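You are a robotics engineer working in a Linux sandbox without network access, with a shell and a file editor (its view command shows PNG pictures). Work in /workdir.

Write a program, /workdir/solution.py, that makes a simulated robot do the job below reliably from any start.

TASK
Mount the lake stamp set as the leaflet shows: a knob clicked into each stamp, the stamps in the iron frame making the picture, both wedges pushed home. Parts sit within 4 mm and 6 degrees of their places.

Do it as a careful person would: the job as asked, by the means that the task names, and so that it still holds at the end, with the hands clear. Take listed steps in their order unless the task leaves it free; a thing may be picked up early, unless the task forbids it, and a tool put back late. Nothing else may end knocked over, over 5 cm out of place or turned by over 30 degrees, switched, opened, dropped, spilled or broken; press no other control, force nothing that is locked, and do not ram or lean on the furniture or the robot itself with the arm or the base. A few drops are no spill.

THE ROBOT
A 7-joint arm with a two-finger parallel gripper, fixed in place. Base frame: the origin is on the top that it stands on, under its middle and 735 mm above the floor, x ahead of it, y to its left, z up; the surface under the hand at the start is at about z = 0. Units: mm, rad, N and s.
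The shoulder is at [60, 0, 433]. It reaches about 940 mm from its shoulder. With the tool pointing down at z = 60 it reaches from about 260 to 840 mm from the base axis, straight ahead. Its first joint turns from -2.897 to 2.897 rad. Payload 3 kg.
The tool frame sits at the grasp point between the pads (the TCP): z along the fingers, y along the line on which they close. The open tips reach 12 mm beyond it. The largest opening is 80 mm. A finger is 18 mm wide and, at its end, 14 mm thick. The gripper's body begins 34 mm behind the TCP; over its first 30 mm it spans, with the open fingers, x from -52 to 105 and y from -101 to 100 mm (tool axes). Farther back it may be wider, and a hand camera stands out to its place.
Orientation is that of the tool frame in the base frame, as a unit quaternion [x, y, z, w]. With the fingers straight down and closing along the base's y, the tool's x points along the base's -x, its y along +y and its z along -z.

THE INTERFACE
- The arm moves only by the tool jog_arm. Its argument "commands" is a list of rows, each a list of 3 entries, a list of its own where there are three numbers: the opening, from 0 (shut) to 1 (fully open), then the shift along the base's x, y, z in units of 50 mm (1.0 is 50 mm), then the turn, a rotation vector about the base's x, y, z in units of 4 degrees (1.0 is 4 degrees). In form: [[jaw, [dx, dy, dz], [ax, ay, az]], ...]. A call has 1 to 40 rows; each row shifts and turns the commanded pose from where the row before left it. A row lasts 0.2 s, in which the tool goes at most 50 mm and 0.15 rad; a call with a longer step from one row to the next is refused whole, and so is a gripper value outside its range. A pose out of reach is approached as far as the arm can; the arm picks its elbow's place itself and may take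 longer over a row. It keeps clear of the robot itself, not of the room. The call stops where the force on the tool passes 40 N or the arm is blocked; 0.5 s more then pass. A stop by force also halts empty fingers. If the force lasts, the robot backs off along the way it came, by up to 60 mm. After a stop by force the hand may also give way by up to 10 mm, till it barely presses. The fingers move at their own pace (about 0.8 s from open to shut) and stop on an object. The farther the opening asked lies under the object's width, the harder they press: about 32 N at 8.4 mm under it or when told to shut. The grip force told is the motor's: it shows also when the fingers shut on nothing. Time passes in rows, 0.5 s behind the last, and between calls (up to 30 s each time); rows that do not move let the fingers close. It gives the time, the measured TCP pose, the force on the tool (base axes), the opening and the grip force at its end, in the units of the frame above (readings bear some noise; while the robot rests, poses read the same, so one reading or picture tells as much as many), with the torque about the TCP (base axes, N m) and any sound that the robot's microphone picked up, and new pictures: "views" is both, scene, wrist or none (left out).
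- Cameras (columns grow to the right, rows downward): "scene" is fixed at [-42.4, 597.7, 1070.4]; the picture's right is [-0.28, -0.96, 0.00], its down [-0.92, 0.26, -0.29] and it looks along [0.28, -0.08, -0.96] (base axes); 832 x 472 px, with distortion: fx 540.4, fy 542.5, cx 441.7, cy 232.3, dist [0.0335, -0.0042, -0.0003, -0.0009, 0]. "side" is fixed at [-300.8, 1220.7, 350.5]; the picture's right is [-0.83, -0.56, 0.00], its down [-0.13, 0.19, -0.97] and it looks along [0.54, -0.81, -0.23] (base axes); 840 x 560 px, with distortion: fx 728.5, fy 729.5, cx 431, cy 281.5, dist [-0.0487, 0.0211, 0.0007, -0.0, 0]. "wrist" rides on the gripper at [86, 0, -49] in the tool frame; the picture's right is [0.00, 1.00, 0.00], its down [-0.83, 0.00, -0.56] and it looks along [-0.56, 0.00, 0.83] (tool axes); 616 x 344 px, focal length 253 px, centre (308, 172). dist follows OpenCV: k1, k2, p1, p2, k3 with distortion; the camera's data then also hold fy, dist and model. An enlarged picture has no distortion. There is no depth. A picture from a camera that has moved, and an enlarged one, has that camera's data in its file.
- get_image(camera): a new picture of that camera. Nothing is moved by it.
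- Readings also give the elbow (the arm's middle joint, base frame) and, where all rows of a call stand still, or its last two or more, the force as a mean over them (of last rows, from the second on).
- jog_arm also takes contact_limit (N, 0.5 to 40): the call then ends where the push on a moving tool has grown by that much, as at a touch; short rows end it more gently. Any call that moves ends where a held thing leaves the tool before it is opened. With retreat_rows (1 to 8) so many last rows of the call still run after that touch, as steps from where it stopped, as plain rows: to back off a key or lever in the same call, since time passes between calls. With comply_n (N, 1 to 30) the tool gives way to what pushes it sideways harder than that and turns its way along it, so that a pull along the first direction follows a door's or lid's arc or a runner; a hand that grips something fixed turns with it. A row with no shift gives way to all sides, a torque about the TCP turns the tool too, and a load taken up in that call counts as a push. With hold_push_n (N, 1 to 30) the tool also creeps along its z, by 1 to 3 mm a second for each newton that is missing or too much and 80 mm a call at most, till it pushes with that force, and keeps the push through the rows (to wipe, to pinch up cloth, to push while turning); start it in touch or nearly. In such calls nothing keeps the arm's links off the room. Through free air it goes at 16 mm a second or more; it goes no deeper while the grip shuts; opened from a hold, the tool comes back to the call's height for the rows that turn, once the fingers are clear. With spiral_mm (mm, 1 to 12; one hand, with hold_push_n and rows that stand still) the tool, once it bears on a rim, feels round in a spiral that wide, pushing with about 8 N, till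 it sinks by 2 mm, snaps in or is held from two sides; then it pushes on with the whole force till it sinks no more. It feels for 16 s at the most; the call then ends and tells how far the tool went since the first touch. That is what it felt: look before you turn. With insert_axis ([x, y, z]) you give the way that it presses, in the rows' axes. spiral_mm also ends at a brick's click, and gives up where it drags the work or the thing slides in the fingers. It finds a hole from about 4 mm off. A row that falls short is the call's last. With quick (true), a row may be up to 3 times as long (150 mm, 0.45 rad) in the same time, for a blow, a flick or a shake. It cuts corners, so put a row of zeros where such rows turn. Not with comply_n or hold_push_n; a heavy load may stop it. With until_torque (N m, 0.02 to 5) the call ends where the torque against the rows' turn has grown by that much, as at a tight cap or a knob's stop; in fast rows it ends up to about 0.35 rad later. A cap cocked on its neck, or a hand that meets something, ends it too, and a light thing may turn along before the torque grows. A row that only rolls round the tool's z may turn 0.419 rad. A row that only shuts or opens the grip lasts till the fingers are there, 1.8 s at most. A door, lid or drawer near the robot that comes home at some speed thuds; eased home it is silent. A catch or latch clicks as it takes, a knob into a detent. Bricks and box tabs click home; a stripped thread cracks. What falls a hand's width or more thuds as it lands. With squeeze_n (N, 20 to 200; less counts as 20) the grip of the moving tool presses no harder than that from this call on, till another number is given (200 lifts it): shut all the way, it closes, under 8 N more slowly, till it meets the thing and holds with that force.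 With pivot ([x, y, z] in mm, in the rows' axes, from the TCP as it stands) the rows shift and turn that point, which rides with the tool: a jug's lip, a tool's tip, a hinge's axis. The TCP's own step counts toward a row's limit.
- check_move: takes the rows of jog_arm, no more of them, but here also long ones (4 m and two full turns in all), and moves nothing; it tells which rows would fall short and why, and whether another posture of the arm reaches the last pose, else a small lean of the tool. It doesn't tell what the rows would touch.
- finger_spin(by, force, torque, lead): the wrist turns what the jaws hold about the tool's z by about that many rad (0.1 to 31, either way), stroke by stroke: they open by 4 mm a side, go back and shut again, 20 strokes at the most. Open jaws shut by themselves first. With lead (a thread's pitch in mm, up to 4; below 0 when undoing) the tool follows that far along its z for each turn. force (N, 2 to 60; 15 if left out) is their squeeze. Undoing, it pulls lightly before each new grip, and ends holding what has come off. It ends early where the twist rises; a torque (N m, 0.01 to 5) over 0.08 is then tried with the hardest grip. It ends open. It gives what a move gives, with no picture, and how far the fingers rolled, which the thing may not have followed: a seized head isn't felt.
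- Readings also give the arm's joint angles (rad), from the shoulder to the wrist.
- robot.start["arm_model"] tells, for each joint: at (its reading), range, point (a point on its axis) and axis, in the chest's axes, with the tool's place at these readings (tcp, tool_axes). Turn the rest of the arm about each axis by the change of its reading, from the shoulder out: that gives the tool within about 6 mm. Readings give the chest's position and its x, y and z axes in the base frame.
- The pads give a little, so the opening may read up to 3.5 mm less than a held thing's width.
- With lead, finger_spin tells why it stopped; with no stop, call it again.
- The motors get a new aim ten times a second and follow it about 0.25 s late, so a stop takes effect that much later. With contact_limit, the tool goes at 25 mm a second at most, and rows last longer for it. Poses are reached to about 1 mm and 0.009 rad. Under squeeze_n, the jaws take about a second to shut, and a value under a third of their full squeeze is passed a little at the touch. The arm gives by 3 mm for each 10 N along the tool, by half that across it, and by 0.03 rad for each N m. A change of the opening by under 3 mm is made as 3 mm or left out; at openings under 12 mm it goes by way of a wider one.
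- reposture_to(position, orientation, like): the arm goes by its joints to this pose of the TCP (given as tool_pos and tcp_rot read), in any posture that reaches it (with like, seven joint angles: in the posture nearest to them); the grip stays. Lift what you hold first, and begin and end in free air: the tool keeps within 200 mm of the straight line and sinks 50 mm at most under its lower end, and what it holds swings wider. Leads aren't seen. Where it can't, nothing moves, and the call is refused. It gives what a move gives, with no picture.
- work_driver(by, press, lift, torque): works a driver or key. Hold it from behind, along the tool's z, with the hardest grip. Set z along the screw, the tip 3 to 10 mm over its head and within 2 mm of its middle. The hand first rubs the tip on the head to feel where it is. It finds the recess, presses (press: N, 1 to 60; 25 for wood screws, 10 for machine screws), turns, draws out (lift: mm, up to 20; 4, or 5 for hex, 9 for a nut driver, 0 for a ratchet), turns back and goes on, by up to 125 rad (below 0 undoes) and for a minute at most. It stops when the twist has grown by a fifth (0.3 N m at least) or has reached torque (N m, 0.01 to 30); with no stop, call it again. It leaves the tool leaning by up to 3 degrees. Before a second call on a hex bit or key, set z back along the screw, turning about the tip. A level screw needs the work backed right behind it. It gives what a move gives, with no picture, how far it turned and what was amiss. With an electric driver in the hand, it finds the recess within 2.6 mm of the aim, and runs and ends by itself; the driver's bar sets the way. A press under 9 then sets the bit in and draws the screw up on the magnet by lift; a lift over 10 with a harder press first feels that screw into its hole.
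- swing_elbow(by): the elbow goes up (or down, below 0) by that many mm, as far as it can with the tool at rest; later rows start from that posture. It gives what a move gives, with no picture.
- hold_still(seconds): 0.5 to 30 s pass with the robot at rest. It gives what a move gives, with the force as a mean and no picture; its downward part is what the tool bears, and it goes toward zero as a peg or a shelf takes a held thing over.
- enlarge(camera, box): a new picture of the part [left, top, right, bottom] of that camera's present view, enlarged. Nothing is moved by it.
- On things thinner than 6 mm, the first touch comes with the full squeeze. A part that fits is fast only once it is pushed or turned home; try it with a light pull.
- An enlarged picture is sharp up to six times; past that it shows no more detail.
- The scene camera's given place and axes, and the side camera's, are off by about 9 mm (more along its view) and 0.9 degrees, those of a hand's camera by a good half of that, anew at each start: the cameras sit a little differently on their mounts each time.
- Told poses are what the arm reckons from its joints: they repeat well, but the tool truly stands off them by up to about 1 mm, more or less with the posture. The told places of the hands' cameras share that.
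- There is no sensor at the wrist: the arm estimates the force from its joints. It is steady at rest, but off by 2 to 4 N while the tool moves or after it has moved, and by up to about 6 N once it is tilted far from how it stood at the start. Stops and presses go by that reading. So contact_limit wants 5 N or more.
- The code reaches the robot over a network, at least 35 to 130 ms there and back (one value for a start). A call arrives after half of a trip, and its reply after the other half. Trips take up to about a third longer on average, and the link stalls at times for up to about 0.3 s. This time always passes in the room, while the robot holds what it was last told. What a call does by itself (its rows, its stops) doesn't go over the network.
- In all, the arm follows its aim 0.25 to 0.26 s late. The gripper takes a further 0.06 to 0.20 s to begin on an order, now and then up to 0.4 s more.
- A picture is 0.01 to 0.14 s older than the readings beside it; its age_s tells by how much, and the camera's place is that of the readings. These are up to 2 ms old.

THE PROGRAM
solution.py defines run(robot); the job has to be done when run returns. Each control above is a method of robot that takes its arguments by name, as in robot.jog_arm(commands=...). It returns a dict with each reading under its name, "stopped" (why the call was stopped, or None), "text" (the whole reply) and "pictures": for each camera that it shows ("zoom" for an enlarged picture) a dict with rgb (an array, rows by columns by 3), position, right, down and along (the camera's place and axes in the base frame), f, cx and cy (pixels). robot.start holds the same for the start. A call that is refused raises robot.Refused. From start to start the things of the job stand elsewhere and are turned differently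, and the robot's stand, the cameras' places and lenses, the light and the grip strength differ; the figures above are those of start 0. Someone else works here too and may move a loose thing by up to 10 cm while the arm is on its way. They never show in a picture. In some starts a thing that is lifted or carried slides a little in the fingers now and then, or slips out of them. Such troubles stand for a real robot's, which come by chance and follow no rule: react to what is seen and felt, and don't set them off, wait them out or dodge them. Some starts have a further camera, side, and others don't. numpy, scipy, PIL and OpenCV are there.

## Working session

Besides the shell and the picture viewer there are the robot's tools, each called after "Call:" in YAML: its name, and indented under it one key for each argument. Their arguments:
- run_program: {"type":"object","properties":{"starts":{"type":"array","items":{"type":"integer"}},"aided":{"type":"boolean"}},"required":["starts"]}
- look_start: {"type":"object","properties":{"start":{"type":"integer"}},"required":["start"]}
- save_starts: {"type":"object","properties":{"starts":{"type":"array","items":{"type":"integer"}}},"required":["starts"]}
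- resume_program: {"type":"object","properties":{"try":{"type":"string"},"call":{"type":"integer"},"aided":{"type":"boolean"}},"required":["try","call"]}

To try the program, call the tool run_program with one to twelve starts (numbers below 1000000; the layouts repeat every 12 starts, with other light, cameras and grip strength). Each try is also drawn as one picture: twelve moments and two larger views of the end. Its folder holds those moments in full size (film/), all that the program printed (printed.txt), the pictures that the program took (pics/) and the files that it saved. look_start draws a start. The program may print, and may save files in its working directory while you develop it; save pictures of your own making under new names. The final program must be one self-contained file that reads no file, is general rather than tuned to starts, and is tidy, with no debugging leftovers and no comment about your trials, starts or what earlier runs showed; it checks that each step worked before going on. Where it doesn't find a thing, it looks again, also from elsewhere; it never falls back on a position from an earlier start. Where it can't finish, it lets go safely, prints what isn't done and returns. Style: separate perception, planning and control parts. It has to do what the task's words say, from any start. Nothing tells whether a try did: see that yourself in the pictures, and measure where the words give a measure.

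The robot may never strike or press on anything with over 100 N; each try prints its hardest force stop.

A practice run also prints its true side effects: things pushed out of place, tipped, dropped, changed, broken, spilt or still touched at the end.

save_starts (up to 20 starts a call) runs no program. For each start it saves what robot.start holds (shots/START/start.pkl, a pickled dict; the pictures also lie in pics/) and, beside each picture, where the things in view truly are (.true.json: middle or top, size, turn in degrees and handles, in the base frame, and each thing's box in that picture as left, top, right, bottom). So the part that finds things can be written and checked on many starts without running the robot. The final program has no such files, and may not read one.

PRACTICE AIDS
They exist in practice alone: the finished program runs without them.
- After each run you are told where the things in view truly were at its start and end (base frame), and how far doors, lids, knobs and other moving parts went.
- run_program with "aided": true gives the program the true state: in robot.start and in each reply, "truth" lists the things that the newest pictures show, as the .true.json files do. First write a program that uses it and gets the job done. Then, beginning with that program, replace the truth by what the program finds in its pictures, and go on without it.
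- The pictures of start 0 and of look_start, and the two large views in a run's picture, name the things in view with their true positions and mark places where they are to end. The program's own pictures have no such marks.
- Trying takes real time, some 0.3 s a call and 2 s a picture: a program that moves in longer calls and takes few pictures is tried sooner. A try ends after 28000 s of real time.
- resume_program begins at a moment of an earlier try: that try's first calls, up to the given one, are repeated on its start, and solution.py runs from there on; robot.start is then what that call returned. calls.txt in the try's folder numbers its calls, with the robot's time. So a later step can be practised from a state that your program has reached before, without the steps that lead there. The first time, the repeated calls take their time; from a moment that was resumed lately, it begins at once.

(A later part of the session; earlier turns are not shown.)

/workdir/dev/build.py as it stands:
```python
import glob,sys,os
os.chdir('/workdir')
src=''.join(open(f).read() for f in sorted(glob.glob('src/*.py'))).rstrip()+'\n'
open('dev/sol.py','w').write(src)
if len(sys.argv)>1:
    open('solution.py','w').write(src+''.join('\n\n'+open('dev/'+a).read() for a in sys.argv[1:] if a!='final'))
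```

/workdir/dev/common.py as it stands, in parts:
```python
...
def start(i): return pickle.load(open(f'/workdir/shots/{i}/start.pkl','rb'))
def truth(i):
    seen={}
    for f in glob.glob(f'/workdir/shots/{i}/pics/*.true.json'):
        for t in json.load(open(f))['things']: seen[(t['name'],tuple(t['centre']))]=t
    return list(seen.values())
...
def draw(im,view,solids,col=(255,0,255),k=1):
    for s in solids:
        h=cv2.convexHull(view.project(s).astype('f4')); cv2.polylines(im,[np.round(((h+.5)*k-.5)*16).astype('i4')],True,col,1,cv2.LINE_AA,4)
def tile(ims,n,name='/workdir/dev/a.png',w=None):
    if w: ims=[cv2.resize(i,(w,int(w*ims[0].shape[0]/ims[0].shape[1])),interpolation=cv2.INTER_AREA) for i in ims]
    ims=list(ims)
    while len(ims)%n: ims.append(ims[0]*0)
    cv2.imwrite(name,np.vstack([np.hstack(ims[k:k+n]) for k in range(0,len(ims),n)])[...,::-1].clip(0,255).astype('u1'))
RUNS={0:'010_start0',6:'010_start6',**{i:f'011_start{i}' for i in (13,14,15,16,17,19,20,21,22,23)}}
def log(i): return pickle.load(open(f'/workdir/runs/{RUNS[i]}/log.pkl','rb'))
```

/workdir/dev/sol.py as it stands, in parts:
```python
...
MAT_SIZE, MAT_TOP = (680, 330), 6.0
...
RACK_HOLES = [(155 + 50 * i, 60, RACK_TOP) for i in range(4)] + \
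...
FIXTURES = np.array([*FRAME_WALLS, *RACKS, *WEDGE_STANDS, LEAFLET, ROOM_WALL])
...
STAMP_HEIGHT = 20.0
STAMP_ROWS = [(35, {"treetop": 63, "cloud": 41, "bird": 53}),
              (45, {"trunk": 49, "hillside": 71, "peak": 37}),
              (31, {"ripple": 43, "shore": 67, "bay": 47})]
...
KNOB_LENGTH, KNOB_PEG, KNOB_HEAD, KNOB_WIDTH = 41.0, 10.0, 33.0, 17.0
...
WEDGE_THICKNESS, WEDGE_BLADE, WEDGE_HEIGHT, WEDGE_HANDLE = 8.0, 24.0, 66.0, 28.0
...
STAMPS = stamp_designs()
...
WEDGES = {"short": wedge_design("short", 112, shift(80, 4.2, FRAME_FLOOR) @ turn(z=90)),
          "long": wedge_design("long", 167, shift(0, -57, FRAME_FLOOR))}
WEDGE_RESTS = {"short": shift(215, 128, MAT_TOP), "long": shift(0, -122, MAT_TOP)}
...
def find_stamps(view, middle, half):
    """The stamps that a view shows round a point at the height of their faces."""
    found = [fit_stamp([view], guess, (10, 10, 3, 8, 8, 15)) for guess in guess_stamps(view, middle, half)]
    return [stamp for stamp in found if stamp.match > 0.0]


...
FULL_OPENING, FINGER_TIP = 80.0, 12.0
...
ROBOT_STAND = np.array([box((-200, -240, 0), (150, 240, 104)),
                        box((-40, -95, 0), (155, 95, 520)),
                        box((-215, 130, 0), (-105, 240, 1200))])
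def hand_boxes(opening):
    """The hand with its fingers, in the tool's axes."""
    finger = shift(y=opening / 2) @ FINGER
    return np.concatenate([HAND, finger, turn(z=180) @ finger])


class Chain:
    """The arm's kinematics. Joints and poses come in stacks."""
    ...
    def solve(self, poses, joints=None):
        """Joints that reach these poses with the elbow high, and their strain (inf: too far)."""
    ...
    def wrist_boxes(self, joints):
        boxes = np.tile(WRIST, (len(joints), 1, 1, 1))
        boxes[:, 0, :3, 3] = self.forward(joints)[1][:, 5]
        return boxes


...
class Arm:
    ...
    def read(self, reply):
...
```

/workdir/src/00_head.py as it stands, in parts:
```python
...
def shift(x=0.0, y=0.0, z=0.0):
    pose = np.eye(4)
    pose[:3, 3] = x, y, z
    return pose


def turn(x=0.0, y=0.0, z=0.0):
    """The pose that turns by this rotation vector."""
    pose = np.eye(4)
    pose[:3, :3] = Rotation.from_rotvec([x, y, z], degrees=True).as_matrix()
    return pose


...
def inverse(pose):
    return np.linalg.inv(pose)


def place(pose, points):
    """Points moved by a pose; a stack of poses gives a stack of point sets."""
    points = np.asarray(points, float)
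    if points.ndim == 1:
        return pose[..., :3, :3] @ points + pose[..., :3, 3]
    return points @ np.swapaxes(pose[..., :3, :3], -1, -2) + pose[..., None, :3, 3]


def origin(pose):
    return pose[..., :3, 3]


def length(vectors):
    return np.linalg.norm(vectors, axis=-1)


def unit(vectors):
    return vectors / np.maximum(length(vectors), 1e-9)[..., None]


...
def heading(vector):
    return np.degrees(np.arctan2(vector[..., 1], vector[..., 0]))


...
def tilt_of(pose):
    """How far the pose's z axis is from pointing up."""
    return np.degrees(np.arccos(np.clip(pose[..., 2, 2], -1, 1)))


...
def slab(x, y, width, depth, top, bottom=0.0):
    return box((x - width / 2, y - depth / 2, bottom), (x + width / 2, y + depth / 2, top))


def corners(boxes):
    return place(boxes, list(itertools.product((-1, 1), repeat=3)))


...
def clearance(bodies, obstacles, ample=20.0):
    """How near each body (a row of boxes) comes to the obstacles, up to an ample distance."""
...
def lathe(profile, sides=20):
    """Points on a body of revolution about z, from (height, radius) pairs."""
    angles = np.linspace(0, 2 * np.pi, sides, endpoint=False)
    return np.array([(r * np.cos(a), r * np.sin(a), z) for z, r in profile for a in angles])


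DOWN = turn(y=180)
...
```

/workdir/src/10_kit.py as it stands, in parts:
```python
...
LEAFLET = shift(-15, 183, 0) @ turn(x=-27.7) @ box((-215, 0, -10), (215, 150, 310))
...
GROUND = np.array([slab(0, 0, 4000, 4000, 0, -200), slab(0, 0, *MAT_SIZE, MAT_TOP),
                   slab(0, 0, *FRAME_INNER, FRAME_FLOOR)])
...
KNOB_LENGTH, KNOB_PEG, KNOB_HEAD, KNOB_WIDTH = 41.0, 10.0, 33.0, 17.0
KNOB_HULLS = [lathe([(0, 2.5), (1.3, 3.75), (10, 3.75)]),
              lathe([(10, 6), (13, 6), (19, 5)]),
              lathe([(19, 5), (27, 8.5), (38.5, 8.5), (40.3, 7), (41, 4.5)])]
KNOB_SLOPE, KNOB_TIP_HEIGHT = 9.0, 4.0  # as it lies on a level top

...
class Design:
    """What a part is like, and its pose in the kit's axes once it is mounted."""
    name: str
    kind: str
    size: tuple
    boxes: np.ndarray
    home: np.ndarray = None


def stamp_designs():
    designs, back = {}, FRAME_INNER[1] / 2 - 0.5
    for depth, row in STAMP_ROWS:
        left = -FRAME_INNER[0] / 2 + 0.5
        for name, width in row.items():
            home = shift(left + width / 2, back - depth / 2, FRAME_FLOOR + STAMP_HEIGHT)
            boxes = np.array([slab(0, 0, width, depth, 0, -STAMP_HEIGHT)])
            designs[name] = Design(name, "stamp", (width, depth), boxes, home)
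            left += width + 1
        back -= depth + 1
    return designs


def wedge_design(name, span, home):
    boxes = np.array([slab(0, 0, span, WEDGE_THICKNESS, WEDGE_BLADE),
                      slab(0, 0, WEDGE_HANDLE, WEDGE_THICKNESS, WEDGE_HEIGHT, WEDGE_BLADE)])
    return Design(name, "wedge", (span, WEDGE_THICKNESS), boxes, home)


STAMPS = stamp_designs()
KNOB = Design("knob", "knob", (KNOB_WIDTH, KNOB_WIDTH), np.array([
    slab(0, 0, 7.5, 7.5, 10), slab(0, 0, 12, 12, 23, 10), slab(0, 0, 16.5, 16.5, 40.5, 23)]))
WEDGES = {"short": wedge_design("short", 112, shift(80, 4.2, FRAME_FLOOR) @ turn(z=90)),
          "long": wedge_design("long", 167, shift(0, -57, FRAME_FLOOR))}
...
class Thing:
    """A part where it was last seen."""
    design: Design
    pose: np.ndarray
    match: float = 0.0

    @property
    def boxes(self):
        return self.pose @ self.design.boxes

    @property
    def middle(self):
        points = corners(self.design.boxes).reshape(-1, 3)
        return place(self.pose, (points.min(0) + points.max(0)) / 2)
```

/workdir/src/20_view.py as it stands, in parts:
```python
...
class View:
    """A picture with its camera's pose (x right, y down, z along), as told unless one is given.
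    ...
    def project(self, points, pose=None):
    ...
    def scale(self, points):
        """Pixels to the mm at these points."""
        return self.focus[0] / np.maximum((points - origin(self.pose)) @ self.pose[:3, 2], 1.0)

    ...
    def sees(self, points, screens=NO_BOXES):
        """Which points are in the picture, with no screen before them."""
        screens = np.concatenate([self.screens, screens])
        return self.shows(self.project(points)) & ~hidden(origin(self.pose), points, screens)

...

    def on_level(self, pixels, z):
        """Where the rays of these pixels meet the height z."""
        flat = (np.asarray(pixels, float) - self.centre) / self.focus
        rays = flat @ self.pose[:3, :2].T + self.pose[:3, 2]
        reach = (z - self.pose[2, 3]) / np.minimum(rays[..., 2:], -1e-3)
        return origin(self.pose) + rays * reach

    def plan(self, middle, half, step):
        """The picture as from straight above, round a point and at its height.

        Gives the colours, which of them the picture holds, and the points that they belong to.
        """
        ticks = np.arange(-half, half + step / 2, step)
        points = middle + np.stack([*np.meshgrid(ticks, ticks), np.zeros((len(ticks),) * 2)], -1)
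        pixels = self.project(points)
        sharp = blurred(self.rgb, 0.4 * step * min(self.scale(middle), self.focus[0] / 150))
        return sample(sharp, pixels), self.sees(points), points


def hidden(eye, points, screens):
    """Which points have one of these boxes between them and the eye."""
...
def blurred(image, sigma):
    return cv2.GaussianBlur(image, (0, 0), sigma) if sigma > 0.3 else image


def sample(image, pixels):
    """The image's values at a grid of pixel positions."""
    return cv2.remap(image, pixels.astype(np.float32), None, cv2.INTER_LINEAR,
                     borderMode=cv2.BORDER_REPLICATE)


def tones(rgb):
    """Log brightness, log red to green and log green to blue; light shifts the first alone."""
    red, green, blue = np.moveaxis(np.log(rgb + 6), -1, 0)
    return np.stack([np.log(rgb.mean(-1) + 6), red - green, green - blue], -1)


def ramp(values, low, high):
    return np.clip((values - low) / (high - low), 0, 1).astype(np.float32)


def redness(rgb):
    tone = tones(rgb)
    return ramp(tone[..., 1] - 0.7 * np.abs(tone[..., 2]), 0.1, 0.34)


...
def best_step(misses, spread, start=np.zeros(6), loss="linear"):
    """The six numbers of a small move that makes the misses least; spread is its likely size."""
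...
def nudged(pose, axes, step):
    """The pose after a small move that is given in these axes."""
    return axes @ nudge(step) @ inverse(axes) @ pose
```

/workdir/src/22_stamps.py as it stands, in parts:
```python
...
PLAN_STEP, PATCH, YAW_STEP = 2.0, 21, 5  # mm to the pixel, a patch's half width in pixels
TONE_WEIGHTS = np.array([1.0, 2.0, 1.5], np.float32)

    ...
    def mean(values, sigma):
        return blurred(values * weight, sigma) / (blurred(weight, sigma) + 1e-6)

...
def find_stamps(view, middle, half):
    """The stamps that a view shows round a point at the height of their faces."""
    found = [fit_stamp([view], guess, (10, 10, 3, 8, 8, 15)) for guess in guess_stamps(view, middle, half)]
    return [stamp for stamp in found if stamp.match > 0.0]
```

```bash
cd /workdir; python3 - <<'E'
s=open('src/22_stamps.py').read()
s=s.replace('stamp.match > 0.0]','stamp.match > STAMP_MATCH]').replace('TONE_WEIGHTS = ','STAMP_MATCH = 0.58\nTONE_WEIGHTS = ',1)
open('src/22_stamps.py','w').write(s)
s=open('src/10_kit.py').read()
s+='''

def ground_height(kit, point):
    """The height of the table, the mat or the frame's floor under a point."""
    local = place(inverse(GROUND) @ inverse(kit), point)
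    return max(place(kit @ top, (0, 0, 1))[2] for top in GROUND[(np.abs(local[:, :2]) < 1).all(1)])


def lying_knob(x, y, ground, yaw):
    """The pose of a knob whose middle lies over a point; the yaw runs from its peg to its head."""
    middle = shift(x, y, ground + KNOB_LYING_HEIGHT) @ turn(z=yaw)
    return middle @ turn(y=90 - KNOB_SLOPE) @ shift(z=-KNOB_LENGTH / 2)
'''
s=s.replace('KNOB_SLOPE, KNOB_TIP_HEIGHT = 9.0, 4.0  # as it lies on a level top','KNOB_SLOPE, KNOB_LYING_HEIGHT = 9.0, 7.4  # of its axis and its middle, as it lies on a level top')
open('src/10_kit.py','w').write(s)
E
cat > src/24_outlines.py <<'E'


# ======================================================================================
# Perception: knobs and wedges, by their outlines
# ======================================================================================

def outline_distance(view, hulls, pixels):
    """How far each pixel lies outside the outline of these convex parts, in pixels."""
    nearest = np.inf
    for hull in hulls:
        ring = view.project(hull)
        ring = ring[cv2.convexHull(ring.astype(np.float32), returnPoints=False)[:, 0]]
        normals = unit((np.roll(ring, -1, 0) - ring)[:, ::-1] * (1, -1))
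        nearest = np.minimum(nearest, (pixels @ normals.T - (ring * normals).sum(1)).max(1))
    return nearest


class Outline:
    """The pixels of a view round a thing, and how far each has the thing's colour."""

    def __init__(self, view, thing, others, reach):
        self.view, self.design = view, thing.design
        self.scale = view.scale(thing.middle)
        ring = view.project(np.concatenate(thing.hulls))
        spacing = max(1.0, 0.2 * reach * self.scale)
        ticks = [np.arange(low - reach * self.scale, high + reach * self.scale, spacing)
                 for low, high in zip(ring.min(0), ring.max(0))]
        pixels = np.stack(np.meshgrid(*ticks), -1)
        colour = COLOURS[thing.design.kind](sample(blurred(view.rgb, 0.4 * spacing), pixels)).ravel()
        pixels = pixels.reshape(-1, 2)
        distance = outline_distance(view, thing.hulls, pixels)
        near = np.abs(distance) < reach * self.scale
        keep = near & view.sees(view.at_depth(pixels, thing.middle))
        for other in others:
            if length(other.middle - thing.middle) < 80:
                keep &= outline_distance(view, other.hulls, pixels) > np.minimum(distance, self.scale)
        self.pixels, self.colour, self.share = pixels[keep], colour[keep], keep.sum() / max(1, near.sum())

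    def cover(self, pose, softness=0.4):
        """How far each pixel would have the colour with the thing in this pose."""
        hulls = [place(pose, hull) for hull in self.design.hulls]
        distance = outline_distance(self.view, hulls, self.pixels) / self.scale + COLOUR_INSET
        return 0.5 - 0.5 * np.tanh(distance / (softness + 0.6 / self.scale))


COLOURS = {"knob": redness, "wedge": yellowness}
COLOUR_INSET = 0.3  # a thing's colour fades out this far within its outline


def fit_outline(views, guess, spread, axes=None, others=()):
    """The thing laid on its outline in these views; the spread counts in the axes given."""
    axes = shift(*guess.middle) if axes is None else axes
    step, thing = np.zeros(6), guess
    for reach in (7.0, 3.0):
        outlines = [Outline(view, thing, others, reach) for view in views]

        def misses(x):
            pose = nudged(guess.pose, axes, x)
            return np.concatenate([outline.cover(pose, reach / 7) - outline.colour for outline in outlines])

        step = best_step(misses, spread, step)
        thing = Thing(guess.design, nudged(guess.pose, axes, step))
    cover = np.concatenate([outline.cover(thing.pose) for outline in outlines])
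    colour = np.concatenate([outline.colour for outline in outlines])
    overlap = np.minimum(cover, colour).sum() / max(1, np.maximum(cover, colour).sum())
    thing.match = float(overlap * min(1, 2 * np.mean([outline.share for outline in outlines])))
    return thing


@functools.cache
def knob_shapes():
    """A lying knob's outline in a plan of 1.5 mm to the pixel, and its rim, for each yaw."""
    ticks = np.arange(-19, 20) * 1.5
    grid = np.stack(np.meshgrid(ticks, ticks), -1)
    shapes = {}
    for yaw in range(0, 360, 10):
        along, across = np.moveaxis(grid @ turn(z=yaw)[:2, :2], -1, 0)
        radius = np.interp(along + KNOB_LENGTH / 2, *np.transpose(KNOB_PROFILE), left=-1, right=-1)
        body = ramp(radius - np.abs(across), -0.5, 1.0)
        rim = cv2.dilate(body, np.ones((5, 5))) - body
        shapes[yaw] = body, (body - 0.5 * rim) / body.sum()
    return shapes


def guess_knobs(view, kit, middle, half, known):
    """Likely lying knobs round a point at their height, but for those known: red of their shape."""
    rgb, seen, points = view.plan(middle, half, 1.5)
    red = redness(rgb) * (seen & ~hidden(origin(view.pose), points, kit @ LEAFLET[None]))
    for knob in known:
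        red[outline_distance(view, knob.hulls, view.project(points).reshape(-1, 2)).reshape(red.shape) < 1] = 0
    guesses = []
    while len(guesses) < 12:
        scores = {yaw: cv2.filter2D(red, -1, kernel) for yaw, (_, kernel) in knob_shapes().items()}
        yaw = max(scores, key=lambda yaw: scores[yaw].max())
        if scores[yaw].max() < 0.35:
            break
        peak = np.unravel_index(scores[yaw].argmax(), red.shape)
        spot = np.zeros_like(red)
        spot[peak] = 1
        red *= np.clip(1 - 1.5 * cv2.filter2D(spot, -1, knob_shapes()[yaw][0][::-1, ::-1].copy()), 0, 1)
        ground = ground_height(kit, points[peak])
        x, y, _ = view.on_level(view.project(points[peak]), ground + KNOB_LYING_HEIGHT + 1)
        guesses.append(Thing(KNOB, lying_knob(x, y, ground, yaw), float(scores[yaw].max())))
    return guesses


def find_knobs(view, kit, middle, half, known=()):
    """The lying knobs that a view shows round a point at their height, but for those known."""
    knobs = guess_knobs(view, kit, middle, half, known)
    for index, guess in enumerate(knobs):
        others = [*known, *knobs[:index], *knobs[index + 1:]]
        knobs[index] = fit_outline([view], guess, (6, 6, 0.3, 2, 2, 20), others=others)
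    return [knob for knob in knobs if knob.match > 0.0]
E
python3 - <<'E'
s=open('/workdir/src/10_kit.py').read()
a=s.index('KNOB_HULLS'); b=s.index('KNOB_SLOPE')
s=s[:a]+'''KNOB_PROFILE = [(0, 2.5), (1.3, 3.75), (9.9, 3.75), (10, 6), (13, 6), (19, 5), (27, 8.5), (38.5, 8.5),
                (40.3, 7), (41, 4.5)]
'''+s[b:]
s=s.replace('''    boxes: np.ndarray
    home: np.ndarray = None
''','''    boxes: np.ndarray
    hulls: list  # the points of each of its convex parts
    home: np.ndarray = None
''').replace('(width, depth), boxes, home)','(width, depth), boxes, corners(boxes), home)').replace('WEDGE_THICKNESS), boxes, home)','WEDGE_THICKNESS), boxes, corners(boxes), home)')
s=s.replace('''KNOB = Design("knob", "knob", (KNOB_WIDTH, KNOB_WIDTH), np.array([
    slab(0, 0, 7.5, 7.5, 10), slab(0, 0, 12, 12, 23, 10), slab(0, 0, 16.5, 16.5, 40.5, 23)]))''','''KNOB = Design("knob", "knob", (KNOB_WIDTH, KNOB_WIDTH),
              np.array([slab(0, 0, 7.5, 7.5, 10), slab(0, 0, 12, 12, 23, 10), slab(0, 0, 17, 17, 41, 23)]),
              [lathe(KNOB_PROFILE[:3]), lathe(KNOB_PROFILE[3:6]), lathe(KNOB_PROFILE[5:])])''')
s=s.replace('''    @property
    def middle(self):''','''    @property
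    def hulls(self):
        return [place(self.pose, hull) for hull in self.design.hulls]

    @property
    def middle(self):''')
open('/workdir/src/10_kit.py','w').write(s)
s=open('/workdir/src/20_view.py').read()
s=s.replace('''    def on_level(self, pixels, z):
        """Where the rays of these pixels meet the height z."""
        flat = (np.asarray(pixels, float) - self.centre) / self.focus
        rays = flat @ self.pose[:3, :2].T + self.pose[:3, 2]
''','''    def rays(self, pixels):
        return ((pixels - self.centre) / self.focus) @ self.pose[:3, :2].T + self.pose[:3, 2]

    def at_depth(self, pixels, point):
        """Where the rays of these pixels are as deep in the view as a point is."""
        return origin(self.pose) + self.rays(pixels) * self.focus[0] / self.scale(point)

    def on_level(self, pixels, z):
        """Where the rays of these pixels meet the height z."""
        rays = self.rays(pixels)
''')
open('/workdir/src/20_view.py','w').write(s)
E
cd dev; python3 build.py; cat > t.py <<'E'
from common import *
cal=pickle.load(open('cal.pkl','rb'))
T=0; ims=[]; ALL={}
for i in RUNS:
    kit,cam=cal[i]; tr=[t for t in truth(i) if t['name']=='stamp knob']; K=[]
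    for p in log(i):
        if p['tag']!='survey': continue
        v=View(p,p['tool']@cam,p['tool']@hand_boxes(80)[6:]); mid=v.on_level(v.centre-(0,20),14); t0=time.time()
        F=find_knobs(v,kit,mid,260); T+=time.time()-t0
        K+=[(k,v) for k in F]
    K.sort(key=lambda k:-k[0].match); keep=[]
    for k,v in K:
        if all(length(k.middle-o.middle)>12 for o,_ in keep): keep.append((k,v))
    ALL[i]=[k for k,v in keep if k.match>.55]
    print(i,np.array([k.match for k,v in keep]),np.array([min(length(k.middle-t['centre']) for k,v in keep) for t in tr]).round(1))
    for k,v in keep[7:11]:
        u=v.project(k.middle); im=cv2.resize(v.rgb.astype('u1'),None,fx=3,fy=3,interpolation=cv2.INTER_CUBIC); draw(im,v,k.hulls,(0,255,0),3)
        c=cv2.getRectSubPix(im,(200,160),tuple(map(float,u*3))); cv2.putText(c,'%d %.2f'%(i,k.match),(2,14),0,.5,(255,255,255)); ims.append(c)
print(T/72); tile(ims,7); pickle.dump(ALL,open('knobs.pkl','wb'))
E
python3 t.py
```

```text
0 [0.81 0.8  0.8  0.79 0.72 0.7  0.64 0.64 0.63] [1.9 2.  2.3 2.  2. ]
6 [0.72 0.68 0.62 0.62 0.61 0.58 0.57 0.53 0.41] [1.6 1.9 2.1 1.3 1.4]
13 [0.74 0.71 0.71 0.68 0.67 0.66 0.63 0.56 0.55 0.33] [1.4 1.6 1.7 3.3 1.5]
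14 [0.77 0.7  0.68 0.68 0.66 0.65 0.6  0.52 0.35] [0.9 1.1 1.5 1.1 1.2]
15 [0.78 0.77 0.76 0.76 0.71 0.69 0.69 0.64 0.49] [2.2 2.  1.7 1.7 1.6]
16 [0.69 0.65 0.65 0.65 0.64 0.54 0.53 0.52 0.44] [1.7 1.1 1.3 1.7 1.1]
17 [0.74 0.73 0.68 0.67 0.67 0.66 0.63 0.59 0.46] [2.8 2.5 5.5 2.5 1.7]
19 [0.78 0.75 0.75 0.74 0.71 0.61 0.61 0.53 0.5 ] [1.4 1.5 0.8 1.4 3.1]
20 [0.78 0.78 0.76 0.76 0.73 0.73 0.72 0.49 0.32] [0.7 1.6 1.3 1.  1. ]
21 [0.79 0.77 0.76 0.74 0.74 0.66 0.61 0.5  0.5 ] [3.  0.8 2.2 1.3 4.1]
22 [0.74 0.74 0.73 0.73 0.7  0.64 0.61 0.54 0.34] [1.3 1.6 1.5 1.9 1.5]
23 [0.73 0.68 0.67 0.64 0.63 0.63 0.63 0.55 0.44] [1.7 1.7 1.6 1.5 1.6]
0.8247756395075057
```

View /workdir/dev/a.png

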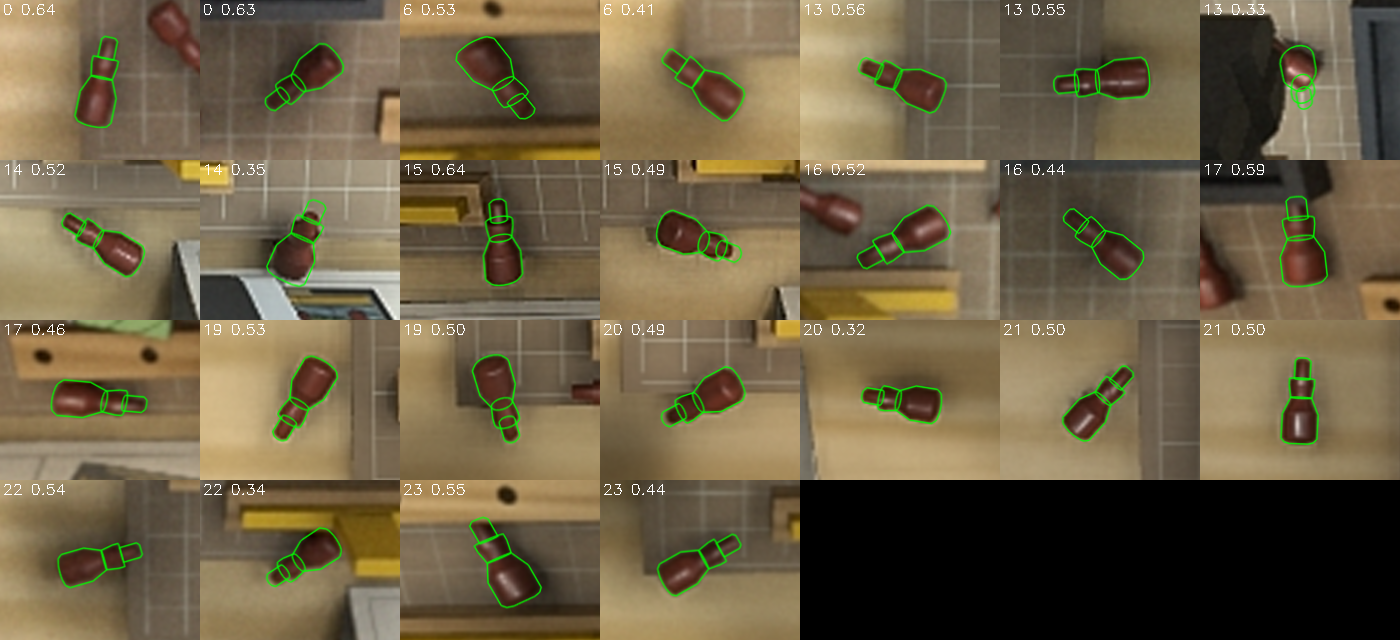

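```bash
cd /workdir/dev; cat > t.py <<'E'
from common import *
cal=pickle.load(open('cal.pkl','rb')); FG=[];BG=[];ims=[]
for i in RUNS:
    kit,cam=cal[i]; fg=[];bg=[]
    for p in log(i):
        if p['tag']!='survey': continue
        v=View(p,p['tool']@cam,p['tool']@hand_boxes(80)[6:]); mid=v.on_level(v.centre-(0,20),14)
        K=guess_knobs(v,kit,mid,260,[]); K=[fit_outline([v],k,(6,6,.3,2,2,20)) for k in K]
        px=np.stack(np.meshgrid(np.arange(616),np.arange(344)),-1).reshape(-1,2).astype(float); t=tones(v.rgb).reshape(-1,3)
        P=v.on_level(px,14); l=place(inverse(kit),P); ok=(abs(l[:,0])<450)&(l[:,1]<175)&(l[:,1]>-330)&(length(P-mid)<250)&v.sees(P)
        px,t=px[ok],t[ok]; d=np.full(len(px),99.)
        for k in K: d=np.minimum(d,outline_distance(v,k.hulls,px))
        fg.append(t[d<-1]); bg.append(t[d>3])
    fg=np.concatenate(fg);bg=np.concatenate(bg); FG.append(fg);BG.append(bg); print(i,np.percentile(fg,[10,50,90],axis=0).T.ravel(),np.median(bg,0))
    h=[np.histogram2d(a[:,1],a[:,2],(140,140),((-.2,1.2),(-.3,1.1)))[0] for a in (fg,bg)]
    im=np.stack([np.log1p(h[0])*70,np.log1p(h[1])*40,0*h[0]],-1)[::-1]; im=cv2.resize(im,None,fx=2,fy=2,interpolation=0); im[40::40,:,2]=200; im[:,20::40,2]=200; ims.append(im)
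tile(ims,4)
E
python3 t.py
```

```text
0 [3.83 4.25 4.67 0.37 0.55 0.66 0.09 0.19 0.29] [4.86 0.14 0.2 ]
6 [3.87 4.24 4.68 0.37 0.51 0.63 0.13 0.24 0.32] [4.92 0.14 0.26]
13 [3.68 4.09 4.57 0.33 0.53 0.63 0.09 0.22 0.31] [4.74 0.09 0.2 ]
14 [3.87 4.29 4.76 0.29 0.52 0.61 0.08 0.18 0.27] [4.92 0.07 0.16]
15 [3.68 4.11 4.56 0.41 0.61 0.72 0.14 0.27 0.41] [4.76 0.14 0.25]
16 [3.61 4.07 4.59 0.32 0.49 0.62 0.1  0.21 0.31] [4.71 0.1  0.23]
17 [3.83 4.25 4.71 0.38 0.58 0.69 0.16 0.29 0.4 ] [4.89 0.17 0.31]
19 [3.79 4.15 4.63 0.39 0.6  0.68 0.14 0.27 0.38] [4.8  0.14 0.24]
20 [3.8  4.19 4.68 0.42 0.62 0.71 0.14 0.27 0.36] [4.9  0.14 0.25]
21 [3.52 4.01 4.58 0.33 0.57 0.67 0.08 0.22 0.33] [4.64 0.12 0.2 ]
22 [3.75 4.14 4.62 0.36 0.54 0.63 0.09 0.2  0.29] [4.83 0.12 0.2 ]
23 [3.7  4.09 4.57 0.31 0.52 0.63 0.1  0.23 0.32] [4.78 0.12 0.24]
```

View /workdir/dev/a.png

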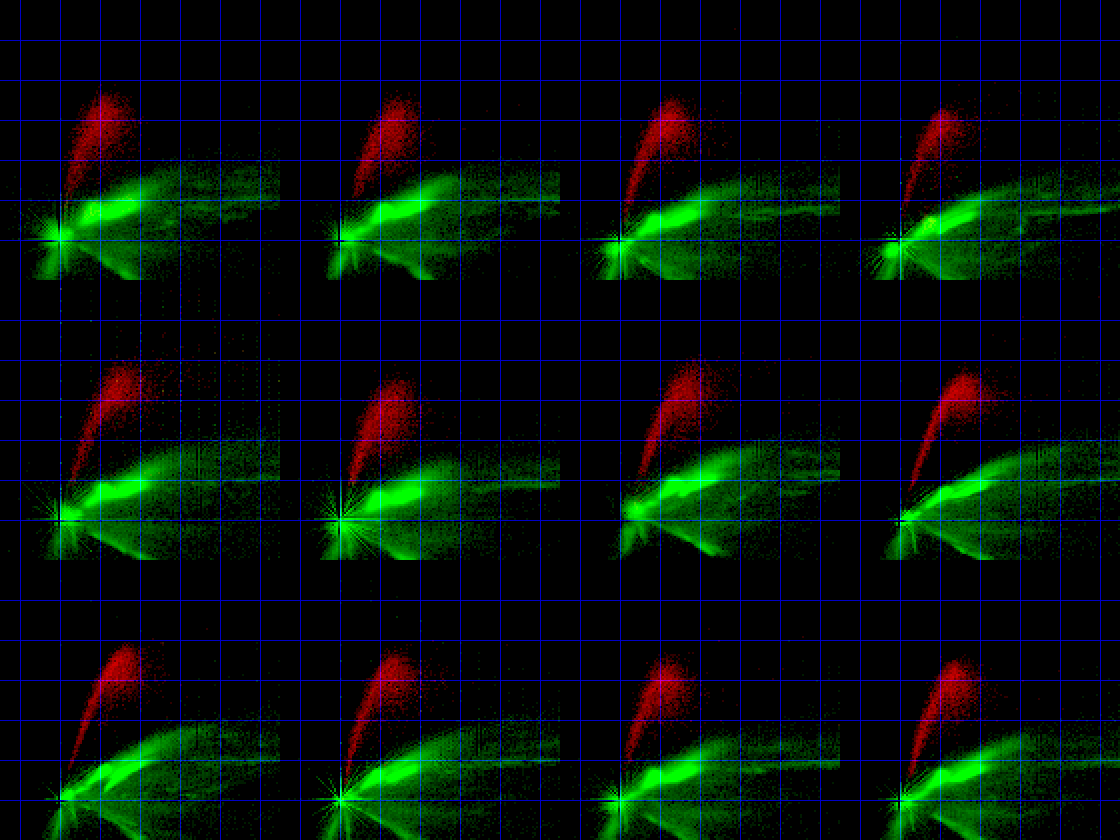

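```bash
cd /workdir; python3 - <<'E'
s=open('src/20_view.py').read()
s=s.replace('ramp(tone[..., 1] - 0.7 * np.abs(tone[..., 2]), 0.1, 0.34)','ramp(tone[..., 1] - 0.5 * np.abs(tone[..., 2]), 0.08, 0.24)')
a=s.index('    def at_depth'); b=s.index('    def plan(')
s=s[:a]+'''    def on_plane(self, pixels, point, normal=(0, 0, 1)):
        """Where the rays of these pixels meet a plane."""
        rays = self.rays(pixels)
        reach = (point - origin(self.pose)) @ normal / (rays @ normal + 1e-9)
        return origin(self.pose) + rays * np.clip(reach, 0, 3000)[..., None]

'''+s[b:]
open('src/20_view.py','w').write(s)
s=open('src/24_outlines.py').read()
s=s.replace('''        keep = near & view.sees(view.at_depth(pixels, thing.middle))
''','''        axis = thing.pose[:3, 2]
        sideways = np.cross(axis, origin(view.pose) - thing.middle)
        normal = np.cross(axis, sideways) if thing.design is KNOB else thing.pose[:3, 1]
        keep = near & view.sees(view.on_plane(pixels, thing.middle, normal))
''').replace('''view.on_level(view.project(points[peak]), ground + KNOB_LYING_HEIGHT + 1)''','''view.on_plane(view.project(points[peak]), (0, 0, ground + KNOB_LYING_HEIGHT))''')
s=s.replace('''    red = redness(rgb) * (seen & ~hidden(origin(view.pose), points, kit @ LEAFLET[None]))
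''','''    red = redness(rgb) * seen
''').replace('knob.match > 0.0]','knob.match > KNOB_MATCH]').replace('COLOUR_INSET = 0.3 ','KNOB_MATCH = 0.55\nCOLOUR_INSET = 0.0 ')
open('src/24_outlines.py','w').write(s)
E
cat > src/30_scene.py <<'E'


# ======================================================================================
# Perception: what is known of the table
# ======================================================================================

class Scene:
    """The kit's pose, the loose parts where they were last seen, and the parts set in place."""

    def __init__(self):
        self.kit, self.loose, self.placed = None, [], []

    def fixtures(self):
        return ROBOT_STAND if self.kit is None else np.concatenate([ROBOT_STAND, self.kit @ FIXTURES])

    def obstacles(self, *without):
        things = [thing for thing in self.loose + self.placed if thing not in without]
        return np.concatenate([self.fixtures()] + [thing.boxes for thing in things])

    def all_of(self, design):
        return [thing for thing in self.loose + self.placed if thing.design is design]

    def forget(self, thing):
        for things in (self.loose, self.placed):
            if thing in things:
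                things.remove(thing)

    def note(self, thing):
        """Keeps a loose part, in place of what was known of it."""
        for old in [old for old in self.loose if old.design is thing.design]:
            if thing.design is not KNOB or length(old.middle - thing.middle) < 11:
                self.loose.remove(old)
        self.loose.append(thing)

    def parts_in(self, view, middle, half):
        """The loose stamps and knobs that a view shows round a point on the table."""
        standing = [thing for thing in self.placed if thing.design is KNOB]
        level = self.kit[2, 3] + MAT_TOP
        stamps = find_stamps(view, np.array([*middle[:2], level + STAMP_HEIGHT - 2]), half)
        knobs = find_knobs(view, self.kit, np.array([*middle[:2], level + KNOB_LYING_HEIGHT]), half, standing)
        return [stamp for stamp in stamps if stamp.design not in {t.design for t in self.placed}] + knobs
E
cat > src/44_grasps.py <<'E'


# ======================================================================================
# Planning: grasps and places
# ======================================================================================

APPROACH = np.array([0, 5, 12, 22, 36, 55])  # the hand comes in and leaves on a line this long
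RELEASE_GAP = 5.0  # how much wider than a part the fingers open to let go of it


@dataclass
class Grasp:
    """The tool's pose in a part's axes, the part's width there, and how poor a choice it is."""
    hold: np.ndarray
    width: float
    cost: float


@dataclass
class Reach:
    """A pose at which the hand takes or leaves a part, and the pose that it comes from."""
    grasp: Grasp
    tool: np.ndarray
    hover: np.ndarray
    opening: float
    cost: float


def pinch(lowest, yaw, pitch, aside=0.0, roll=0.0):
    """A tool pose over the origin, with the lowest corner of its pads at this height."""
    rise = FINGER_TIP * np.cos(np.radians(pitch)) + 9 * abs(np.sin(np.radians(pitch)))
    return turn(z=yaw) @ turn(x=roll) @ shift(aside, 0, lowest + rise) @ DOWN @ turn(y=pitch)


def stamp_grasps(stamp):
    """Shallow upright grasps suit the frame; deep leaning ones reach more places."""
    grasps = []
    for yaw, aside in itertools.product((0, 90, 180, 270), (0, -7, 7)):
        width = stamp.design.size[yaw % 180 == 0]
        grasps.append(Grasp(pinch(-8, yaw, 0, aside), width, abs(aside) / 7))
        for depth, pitch in itertools.product((15, 11), range(-36, 49, 12)):
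            cost = 4 + abs(aside) / 14 + abs(pitch) / 40 + (15 - depth) / 4
            grasps.append(Grasp(pinch(-depth, yaw, pitch, aside), width, cost))
    return grasps


def knob_grasps(knob):
    """Grasps of the head. Leaning along the knob, the hand can stand it up afterwards."""
    if tilt_of(knob.pose) < 30:
        spin = heading(knob.pose[:3, 0])
        return [Grasp(pinch(KNOB_LENGTH - 16, yaw - spin, 0), KNOB_WIDTH, 0) for yaw in range(0, 360, 15)]
    head = shift(*place(knob.pose, (0, 0, KNOB_HEAD))) @ turn(z=heading(knob.pose[:3, 2]))
    grasps = []
    for yaw, askew, pitch, lowest in itertools.product(
            (0, 180), (0, -15, 15, -30, 30, -45, 45), (-30, -15, 0, 15, 30, 40, 45, 50), (-7.6, -5.5)):
        tool = head @ pinch(lowest, yaw + askew, pitch, pitch / 22)
        cost = abs(askew) / 12 + (lowest + 7.6) + abs(pitch - 45) / 100
        grasps.append(Grasp(inverse(knob.pose) @ tool, KNOB_WIDTH + abs(askew) / 9, cost))
    return grasps


def wedge_grasps(wedge):
    """Grasps across the handle's width."""
    handle = shift(z=WEDGE_HEIGHT)
    return [Grasp(handle @ pinch(-20, yaw, pitch), WEDGE_HANDLE, abs(pitch) / 15)
            for yaw in (90, 270) for pitch in (0, -15, 15)]


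GRASPS = {"stamp": stamp_grasps, "knob": knob_grasps, "wedge": wedge_grasps}


class Planner:
    """Chooses how to take a part and where to leave it."""

    def __init__(self, chain, scene):
        self.chain, self.scene = chain, scene

    def reaches(self, grasps, tools, costs, gaps, obstacles):
        """Those of the tool poses that the hand can come to, best first, each with the opening
        (its grasp's width and one of the gaps) that leaves most room."""
        closing = tools[:, :3, 1]
        ways = np.tile(tools[:, None], (1, len(APPROACH), 1, 1))
        ways[..., :3, 3] += unit((0, 0, 1) - closing * closing[:, 2:])[:, None] * APPROACH[:, None]
        joints, strain = self.chain.solve(tools)
        strain = np.maximum(strain, self.chain.solve(ways[:, -1], joints)[1])
        able = np.flatnonzero(np.isfinite(strain) & (clearance(self.chain.wrist_boxes(joints), obstacles) > 5))
        rooms = np.zeros((len(gaps), len(tools)))
        for room, gap in zip(rooms, gaps if len(able) else ()):
            hands = np.array([hand_boxes(min(grasps[i].width + gap, FULL_OPENING)) for i in able])
            bodies = ways[able][:, :, None] @ hands[:, None]
            nearest = clearance(bodies.reshape(-1, *hands.shape[1:]), obstacles, 8.0).reshape(len(able), -1)
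            room[able] = nearest.min(1) * (clearance(bodies[:, 0], self.scene.kit @ GROUND, 2.0) > 0.9)
        room, gap = rooms.max(0), np.take(gaps, rooms.argmax(0))
        found = [Reach(grasps[i], tools[i], ways[i, -1], min(grasps[i].width + gap[i], FULL_OPENING),
                       costs[i] + 0.7 * strain[i] + 3 / room[i]) for i in np.flatnonzero(room > 0.9)]
        return sorted(found, key=lambda reach: reach.cost)

    def picks(self, thing):
        grasps = GRASPS[thing.design.kind](thing)
        tools = np.array([thing.pose @ grasp.hold for grasp in grasps])
        return self.reaches(grasps, tools, [grasp.cost for grasp in grasps], (14, 10, 7, 5, 3.5),
                            self.scene.obstacles())

    def puts(self, thing, grasp, goals):
        """The ways to leave a part at one of the goals, which are pairs of a pose and a cost."""
        tools = np.array([pose @ grasp.hold for pose, _ in goals])
        return self.reaches([grasp] * len(goals), tools, [cost for _, cost in goals], (RELEASE_GAP,),
                            self.scene.obstacles(thing))

    def direct_pick(self, thing, goals):
        """The best pick from which the part can go straight to one of the goals, if any."""
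        best, least = None, np.inf
        for pick in [pick for pick in self.picks(thing) if pick.grasp.cost < 2][:12]:
            puts = self.puts(thing, pick.grasp, goals) if pick.cost < least else []
            if puts and pick.cost + puts[0].cost < least:
                best, least = pick, pick.cost + puts[0].cost
        return best

    def stamp_goals(self, design):
        """A stamp over its place; where the fingers find no room it is let go a little higher."""
        return [(self.scene.kit @ shift(z=drop) @ design.home, 0.2 * drop) for drop in np.arange(1, 12.1, 0.5)]

    def rack_goals(self):
        """A knob standing in a rack's hole with room round it, turned any way."""
        goals = []
        for hole in RACK_HOLES:
            foot = self.scene.kit @ shift(*hole) @ shift(z=-KNOB_PEG)
            if clearance((foot @ slab(0, 0, 44, 44, 60, KNOB_PEG + 8))[None, None], self.scene.obstacles())[0] > 1:
                goals += [(foot @ turn(z=yaw), length(np.array(hole)) / 400) for yaw in range(0, 360, 15)]
        return goals
E
cd dev; python3 build.py; cat > t.py <<'E'
from common import *
cal=pickle.load(open('cal.pkl','rb')); SC={}
for i in RUNS:
    kit,cam=cal[i]; sc=Scene(); sc.kit=kit; F=[]
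    sc.loose=[Thing(WEDGES[n],kit@WEDGE_RESTS[n]) for n in WEDGES]
    for p in log(i):
        if p['tag']!='survey': continue
        v=View(p,p['tool']@cam,np.concatenate([p['tool']@hand_boxes(80)[6:],sc.fixtures()])); mid=v.on_plane(v.centre-(0,20),(0,0,14))
        F+=sc.parts_in(v,mid,260)
    for t in sorted(F,key=lambda t:t.match): sc.note(t)
    SC[i]=(kit,[(t.design.name,t.pose,t.match) for t in sc.loose])
    tr=[t for t in truth(i) if t['name']=='stamp knob']; K=sc.all_of(KNOB)
    print(i,len(sc.loose),np.array([k.match for k in K]),np.array([min(length(k.middle-t['centre']) for k in K) for t in tr]).round(1))
pickle.dump(SC,open('scenes.pkl','wb'))
E
python3 t.py; cat >> common.py <<'E'
DES={**STAMPS,**WEDGES,'knob':KNOB}
def scene_of(i):
    kit,th=pickle.load(open('/workdir/dev/scenes.pkl','rb'))[i]; sc=Scene(); sc.kit=kit; sc.loose=[Thing(DES[n],p,m) for n,p,m in th]; return sc
E
cat > plan.py <<'E'
from common import *
for i in RUNS:
    sc=scene_of(i); pl=Planner(Chain(start(i)),sc); out=[]; t0=time.time()
    for _,row in STAMP_ROWS:
        for n in row:
            t=sc.all_of(STAMPS[n])[0]; g=pl.stamp_goals(t.design); d=pl.direct_pick(t,g); p=pl.picks(t)
            out.append('%s:%s'%(n[:4],'D%.1f'%(origin(pl.puts(t,d.grasp,g)[0].tool@inverse(d.grasp.hold))[2]-31-sc.kit[2,3]) if d else 'r%.0f'%p[0].cost if p else 'NONE'))
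            sc.forget(t); sc.placed.append(Thing(t.design,sc.kit@t.design.home))
        for n in row:
            g=pl.rack_goals(); o=[]
            for k in [k for k in sc.loose if k.design is KNOB]:
                d=pl.direct_pick(k,g); p=pl.picks(k); o.append((d.cost if d else 10+p[0].cost if p else 99,k))
            c,k=min(o,key=lambda a:a[0]); out.append('%.1f'%c+(str(place(inverse(sc.kit),k.middle)[:2].round()) if c>14 else '')); sc.forget(k); sc.placed.append(Thing(KNOB,sc.kit@STAMPS[n].home@shift(z=-10)))
    print(i,' '.join(out),[len(pl.picks(w)) for w in sc.loose],round(time.time()-t0))
E
python3 plan.py
```

```text
0 20 [0.78 0.79 0.8  0.81 0.81 0.82 0.83 0.84 0.85] [2.  2.  2.1 2.1 2. ]
6 20 [0.65 0.79 0.79 0.81 0.82 0.82 0.83 0.83 0.83] [1.6 1.9 2.4 1.4 1.4]
13 20 [0.71 0.73 0.78 0.79 0.79 0.8  0.8  0.81 0.82] [1.4 1.5 1.7 3.3 1.5]
14 19 [0.7  0.76 0.77 0.77 0.78 0.78 0.8  0.82] [0.9 1.2 1.4 1.2 1.1]
15 20 [0.67 0.8  0.8  0.8  0.81 0.81 0.82 0.83 0.84] [2.2 2.1 1.6 1.7 1.8]
16 20 [0.72 0.74 0.76 0.78 0.78 0.8  0.8  0.82 0.82] [1.7 1.1 1.3 1.8 1.1]
17 20 [0.75 0.83 0.83 0.84 0.84 0.84 0.84 0.84 0.85] [2.7 2.7 2.7 2.8 1.9]
19 20 [0.73 0.73 0.76 0.77 0.82 0.82 0.83 0.83 0.85] [1.5 1.4 0.6 1.4 3. ]
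20 20 [0.63 0.69 0.81 0.83 0.83 0.84 0.84 0.84 0.84] [0.9 1.6 1.8 1.  1.8]
21 19 [0.68 0.69 0.79 0.81 0.82 0.82 0.83 0.84 0.84] [3.1 0.8 2.1 1.4 4. ]
22 20 [0.6  0.73 0.78 0.8  0.81 0.82 0.82 0.82 0.83] [1.4 1.4 1.6 1.8 1.5]
23 20 [0.7  0.79 0.8  0.8  0.81 0.81 0.82 0.82 0.82] [1.7 1.7 1.6 1.5 1.6]
0 tree:r6 clou:D7.0 bird:r7 0.4 1.0 0.7 trun:D7.0 hill:D12.0 peak:r5 12.3 13.0 13.3 ripp:r5 shor:r1 bay:D12.0 99.0[-215.  100.] 99.0[259.  93.] 99.0[128.  96.] [5, 6] 46
6 tree:D7.0 clou:D7.0 bird:r6 1.1 1.2 3.3 trun:D7.0 hill:D12.0 peak:D12.0 1.2 10.8 11.7 ripp:D7.0 shor:r5 bay:D12.0 15.9[332. 175.] 99.0[ 15. 137.] 99.0[211.  96.] [5, 6] 63
13 tree:D7.0 clou:D7.0 bird:r7 0.5 1.8 13.2 trun:D7.0 hill:D12.0 peak:r0 1.0 99.0[343. 118.] 99.0[188. 101.] ripp:r5 shor:r5 bay:D12.0 99.0[-260.   90.] 99.0[134.  94.] 99.0[-196.   98.] [5, 6] 30Traceback (most recent call last):
  File "/workdir/dev/plan.py", line 13, in <module>
    c,k=min(o,key=lambda a:a[0]); out.append('%.1f'%c+(str(place(inverse(sc.kit),k.middle)[:2].round()) if c>14 else '')); sc.forget(k); sc.placed.append(Thing(KNOB,sc.kit@STAMPS[n].home@shift(z=-10)))
        ~~~^^^^^^^^^^^^^^^^^^^^^
ValueError: min() iterable argument is empty
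```

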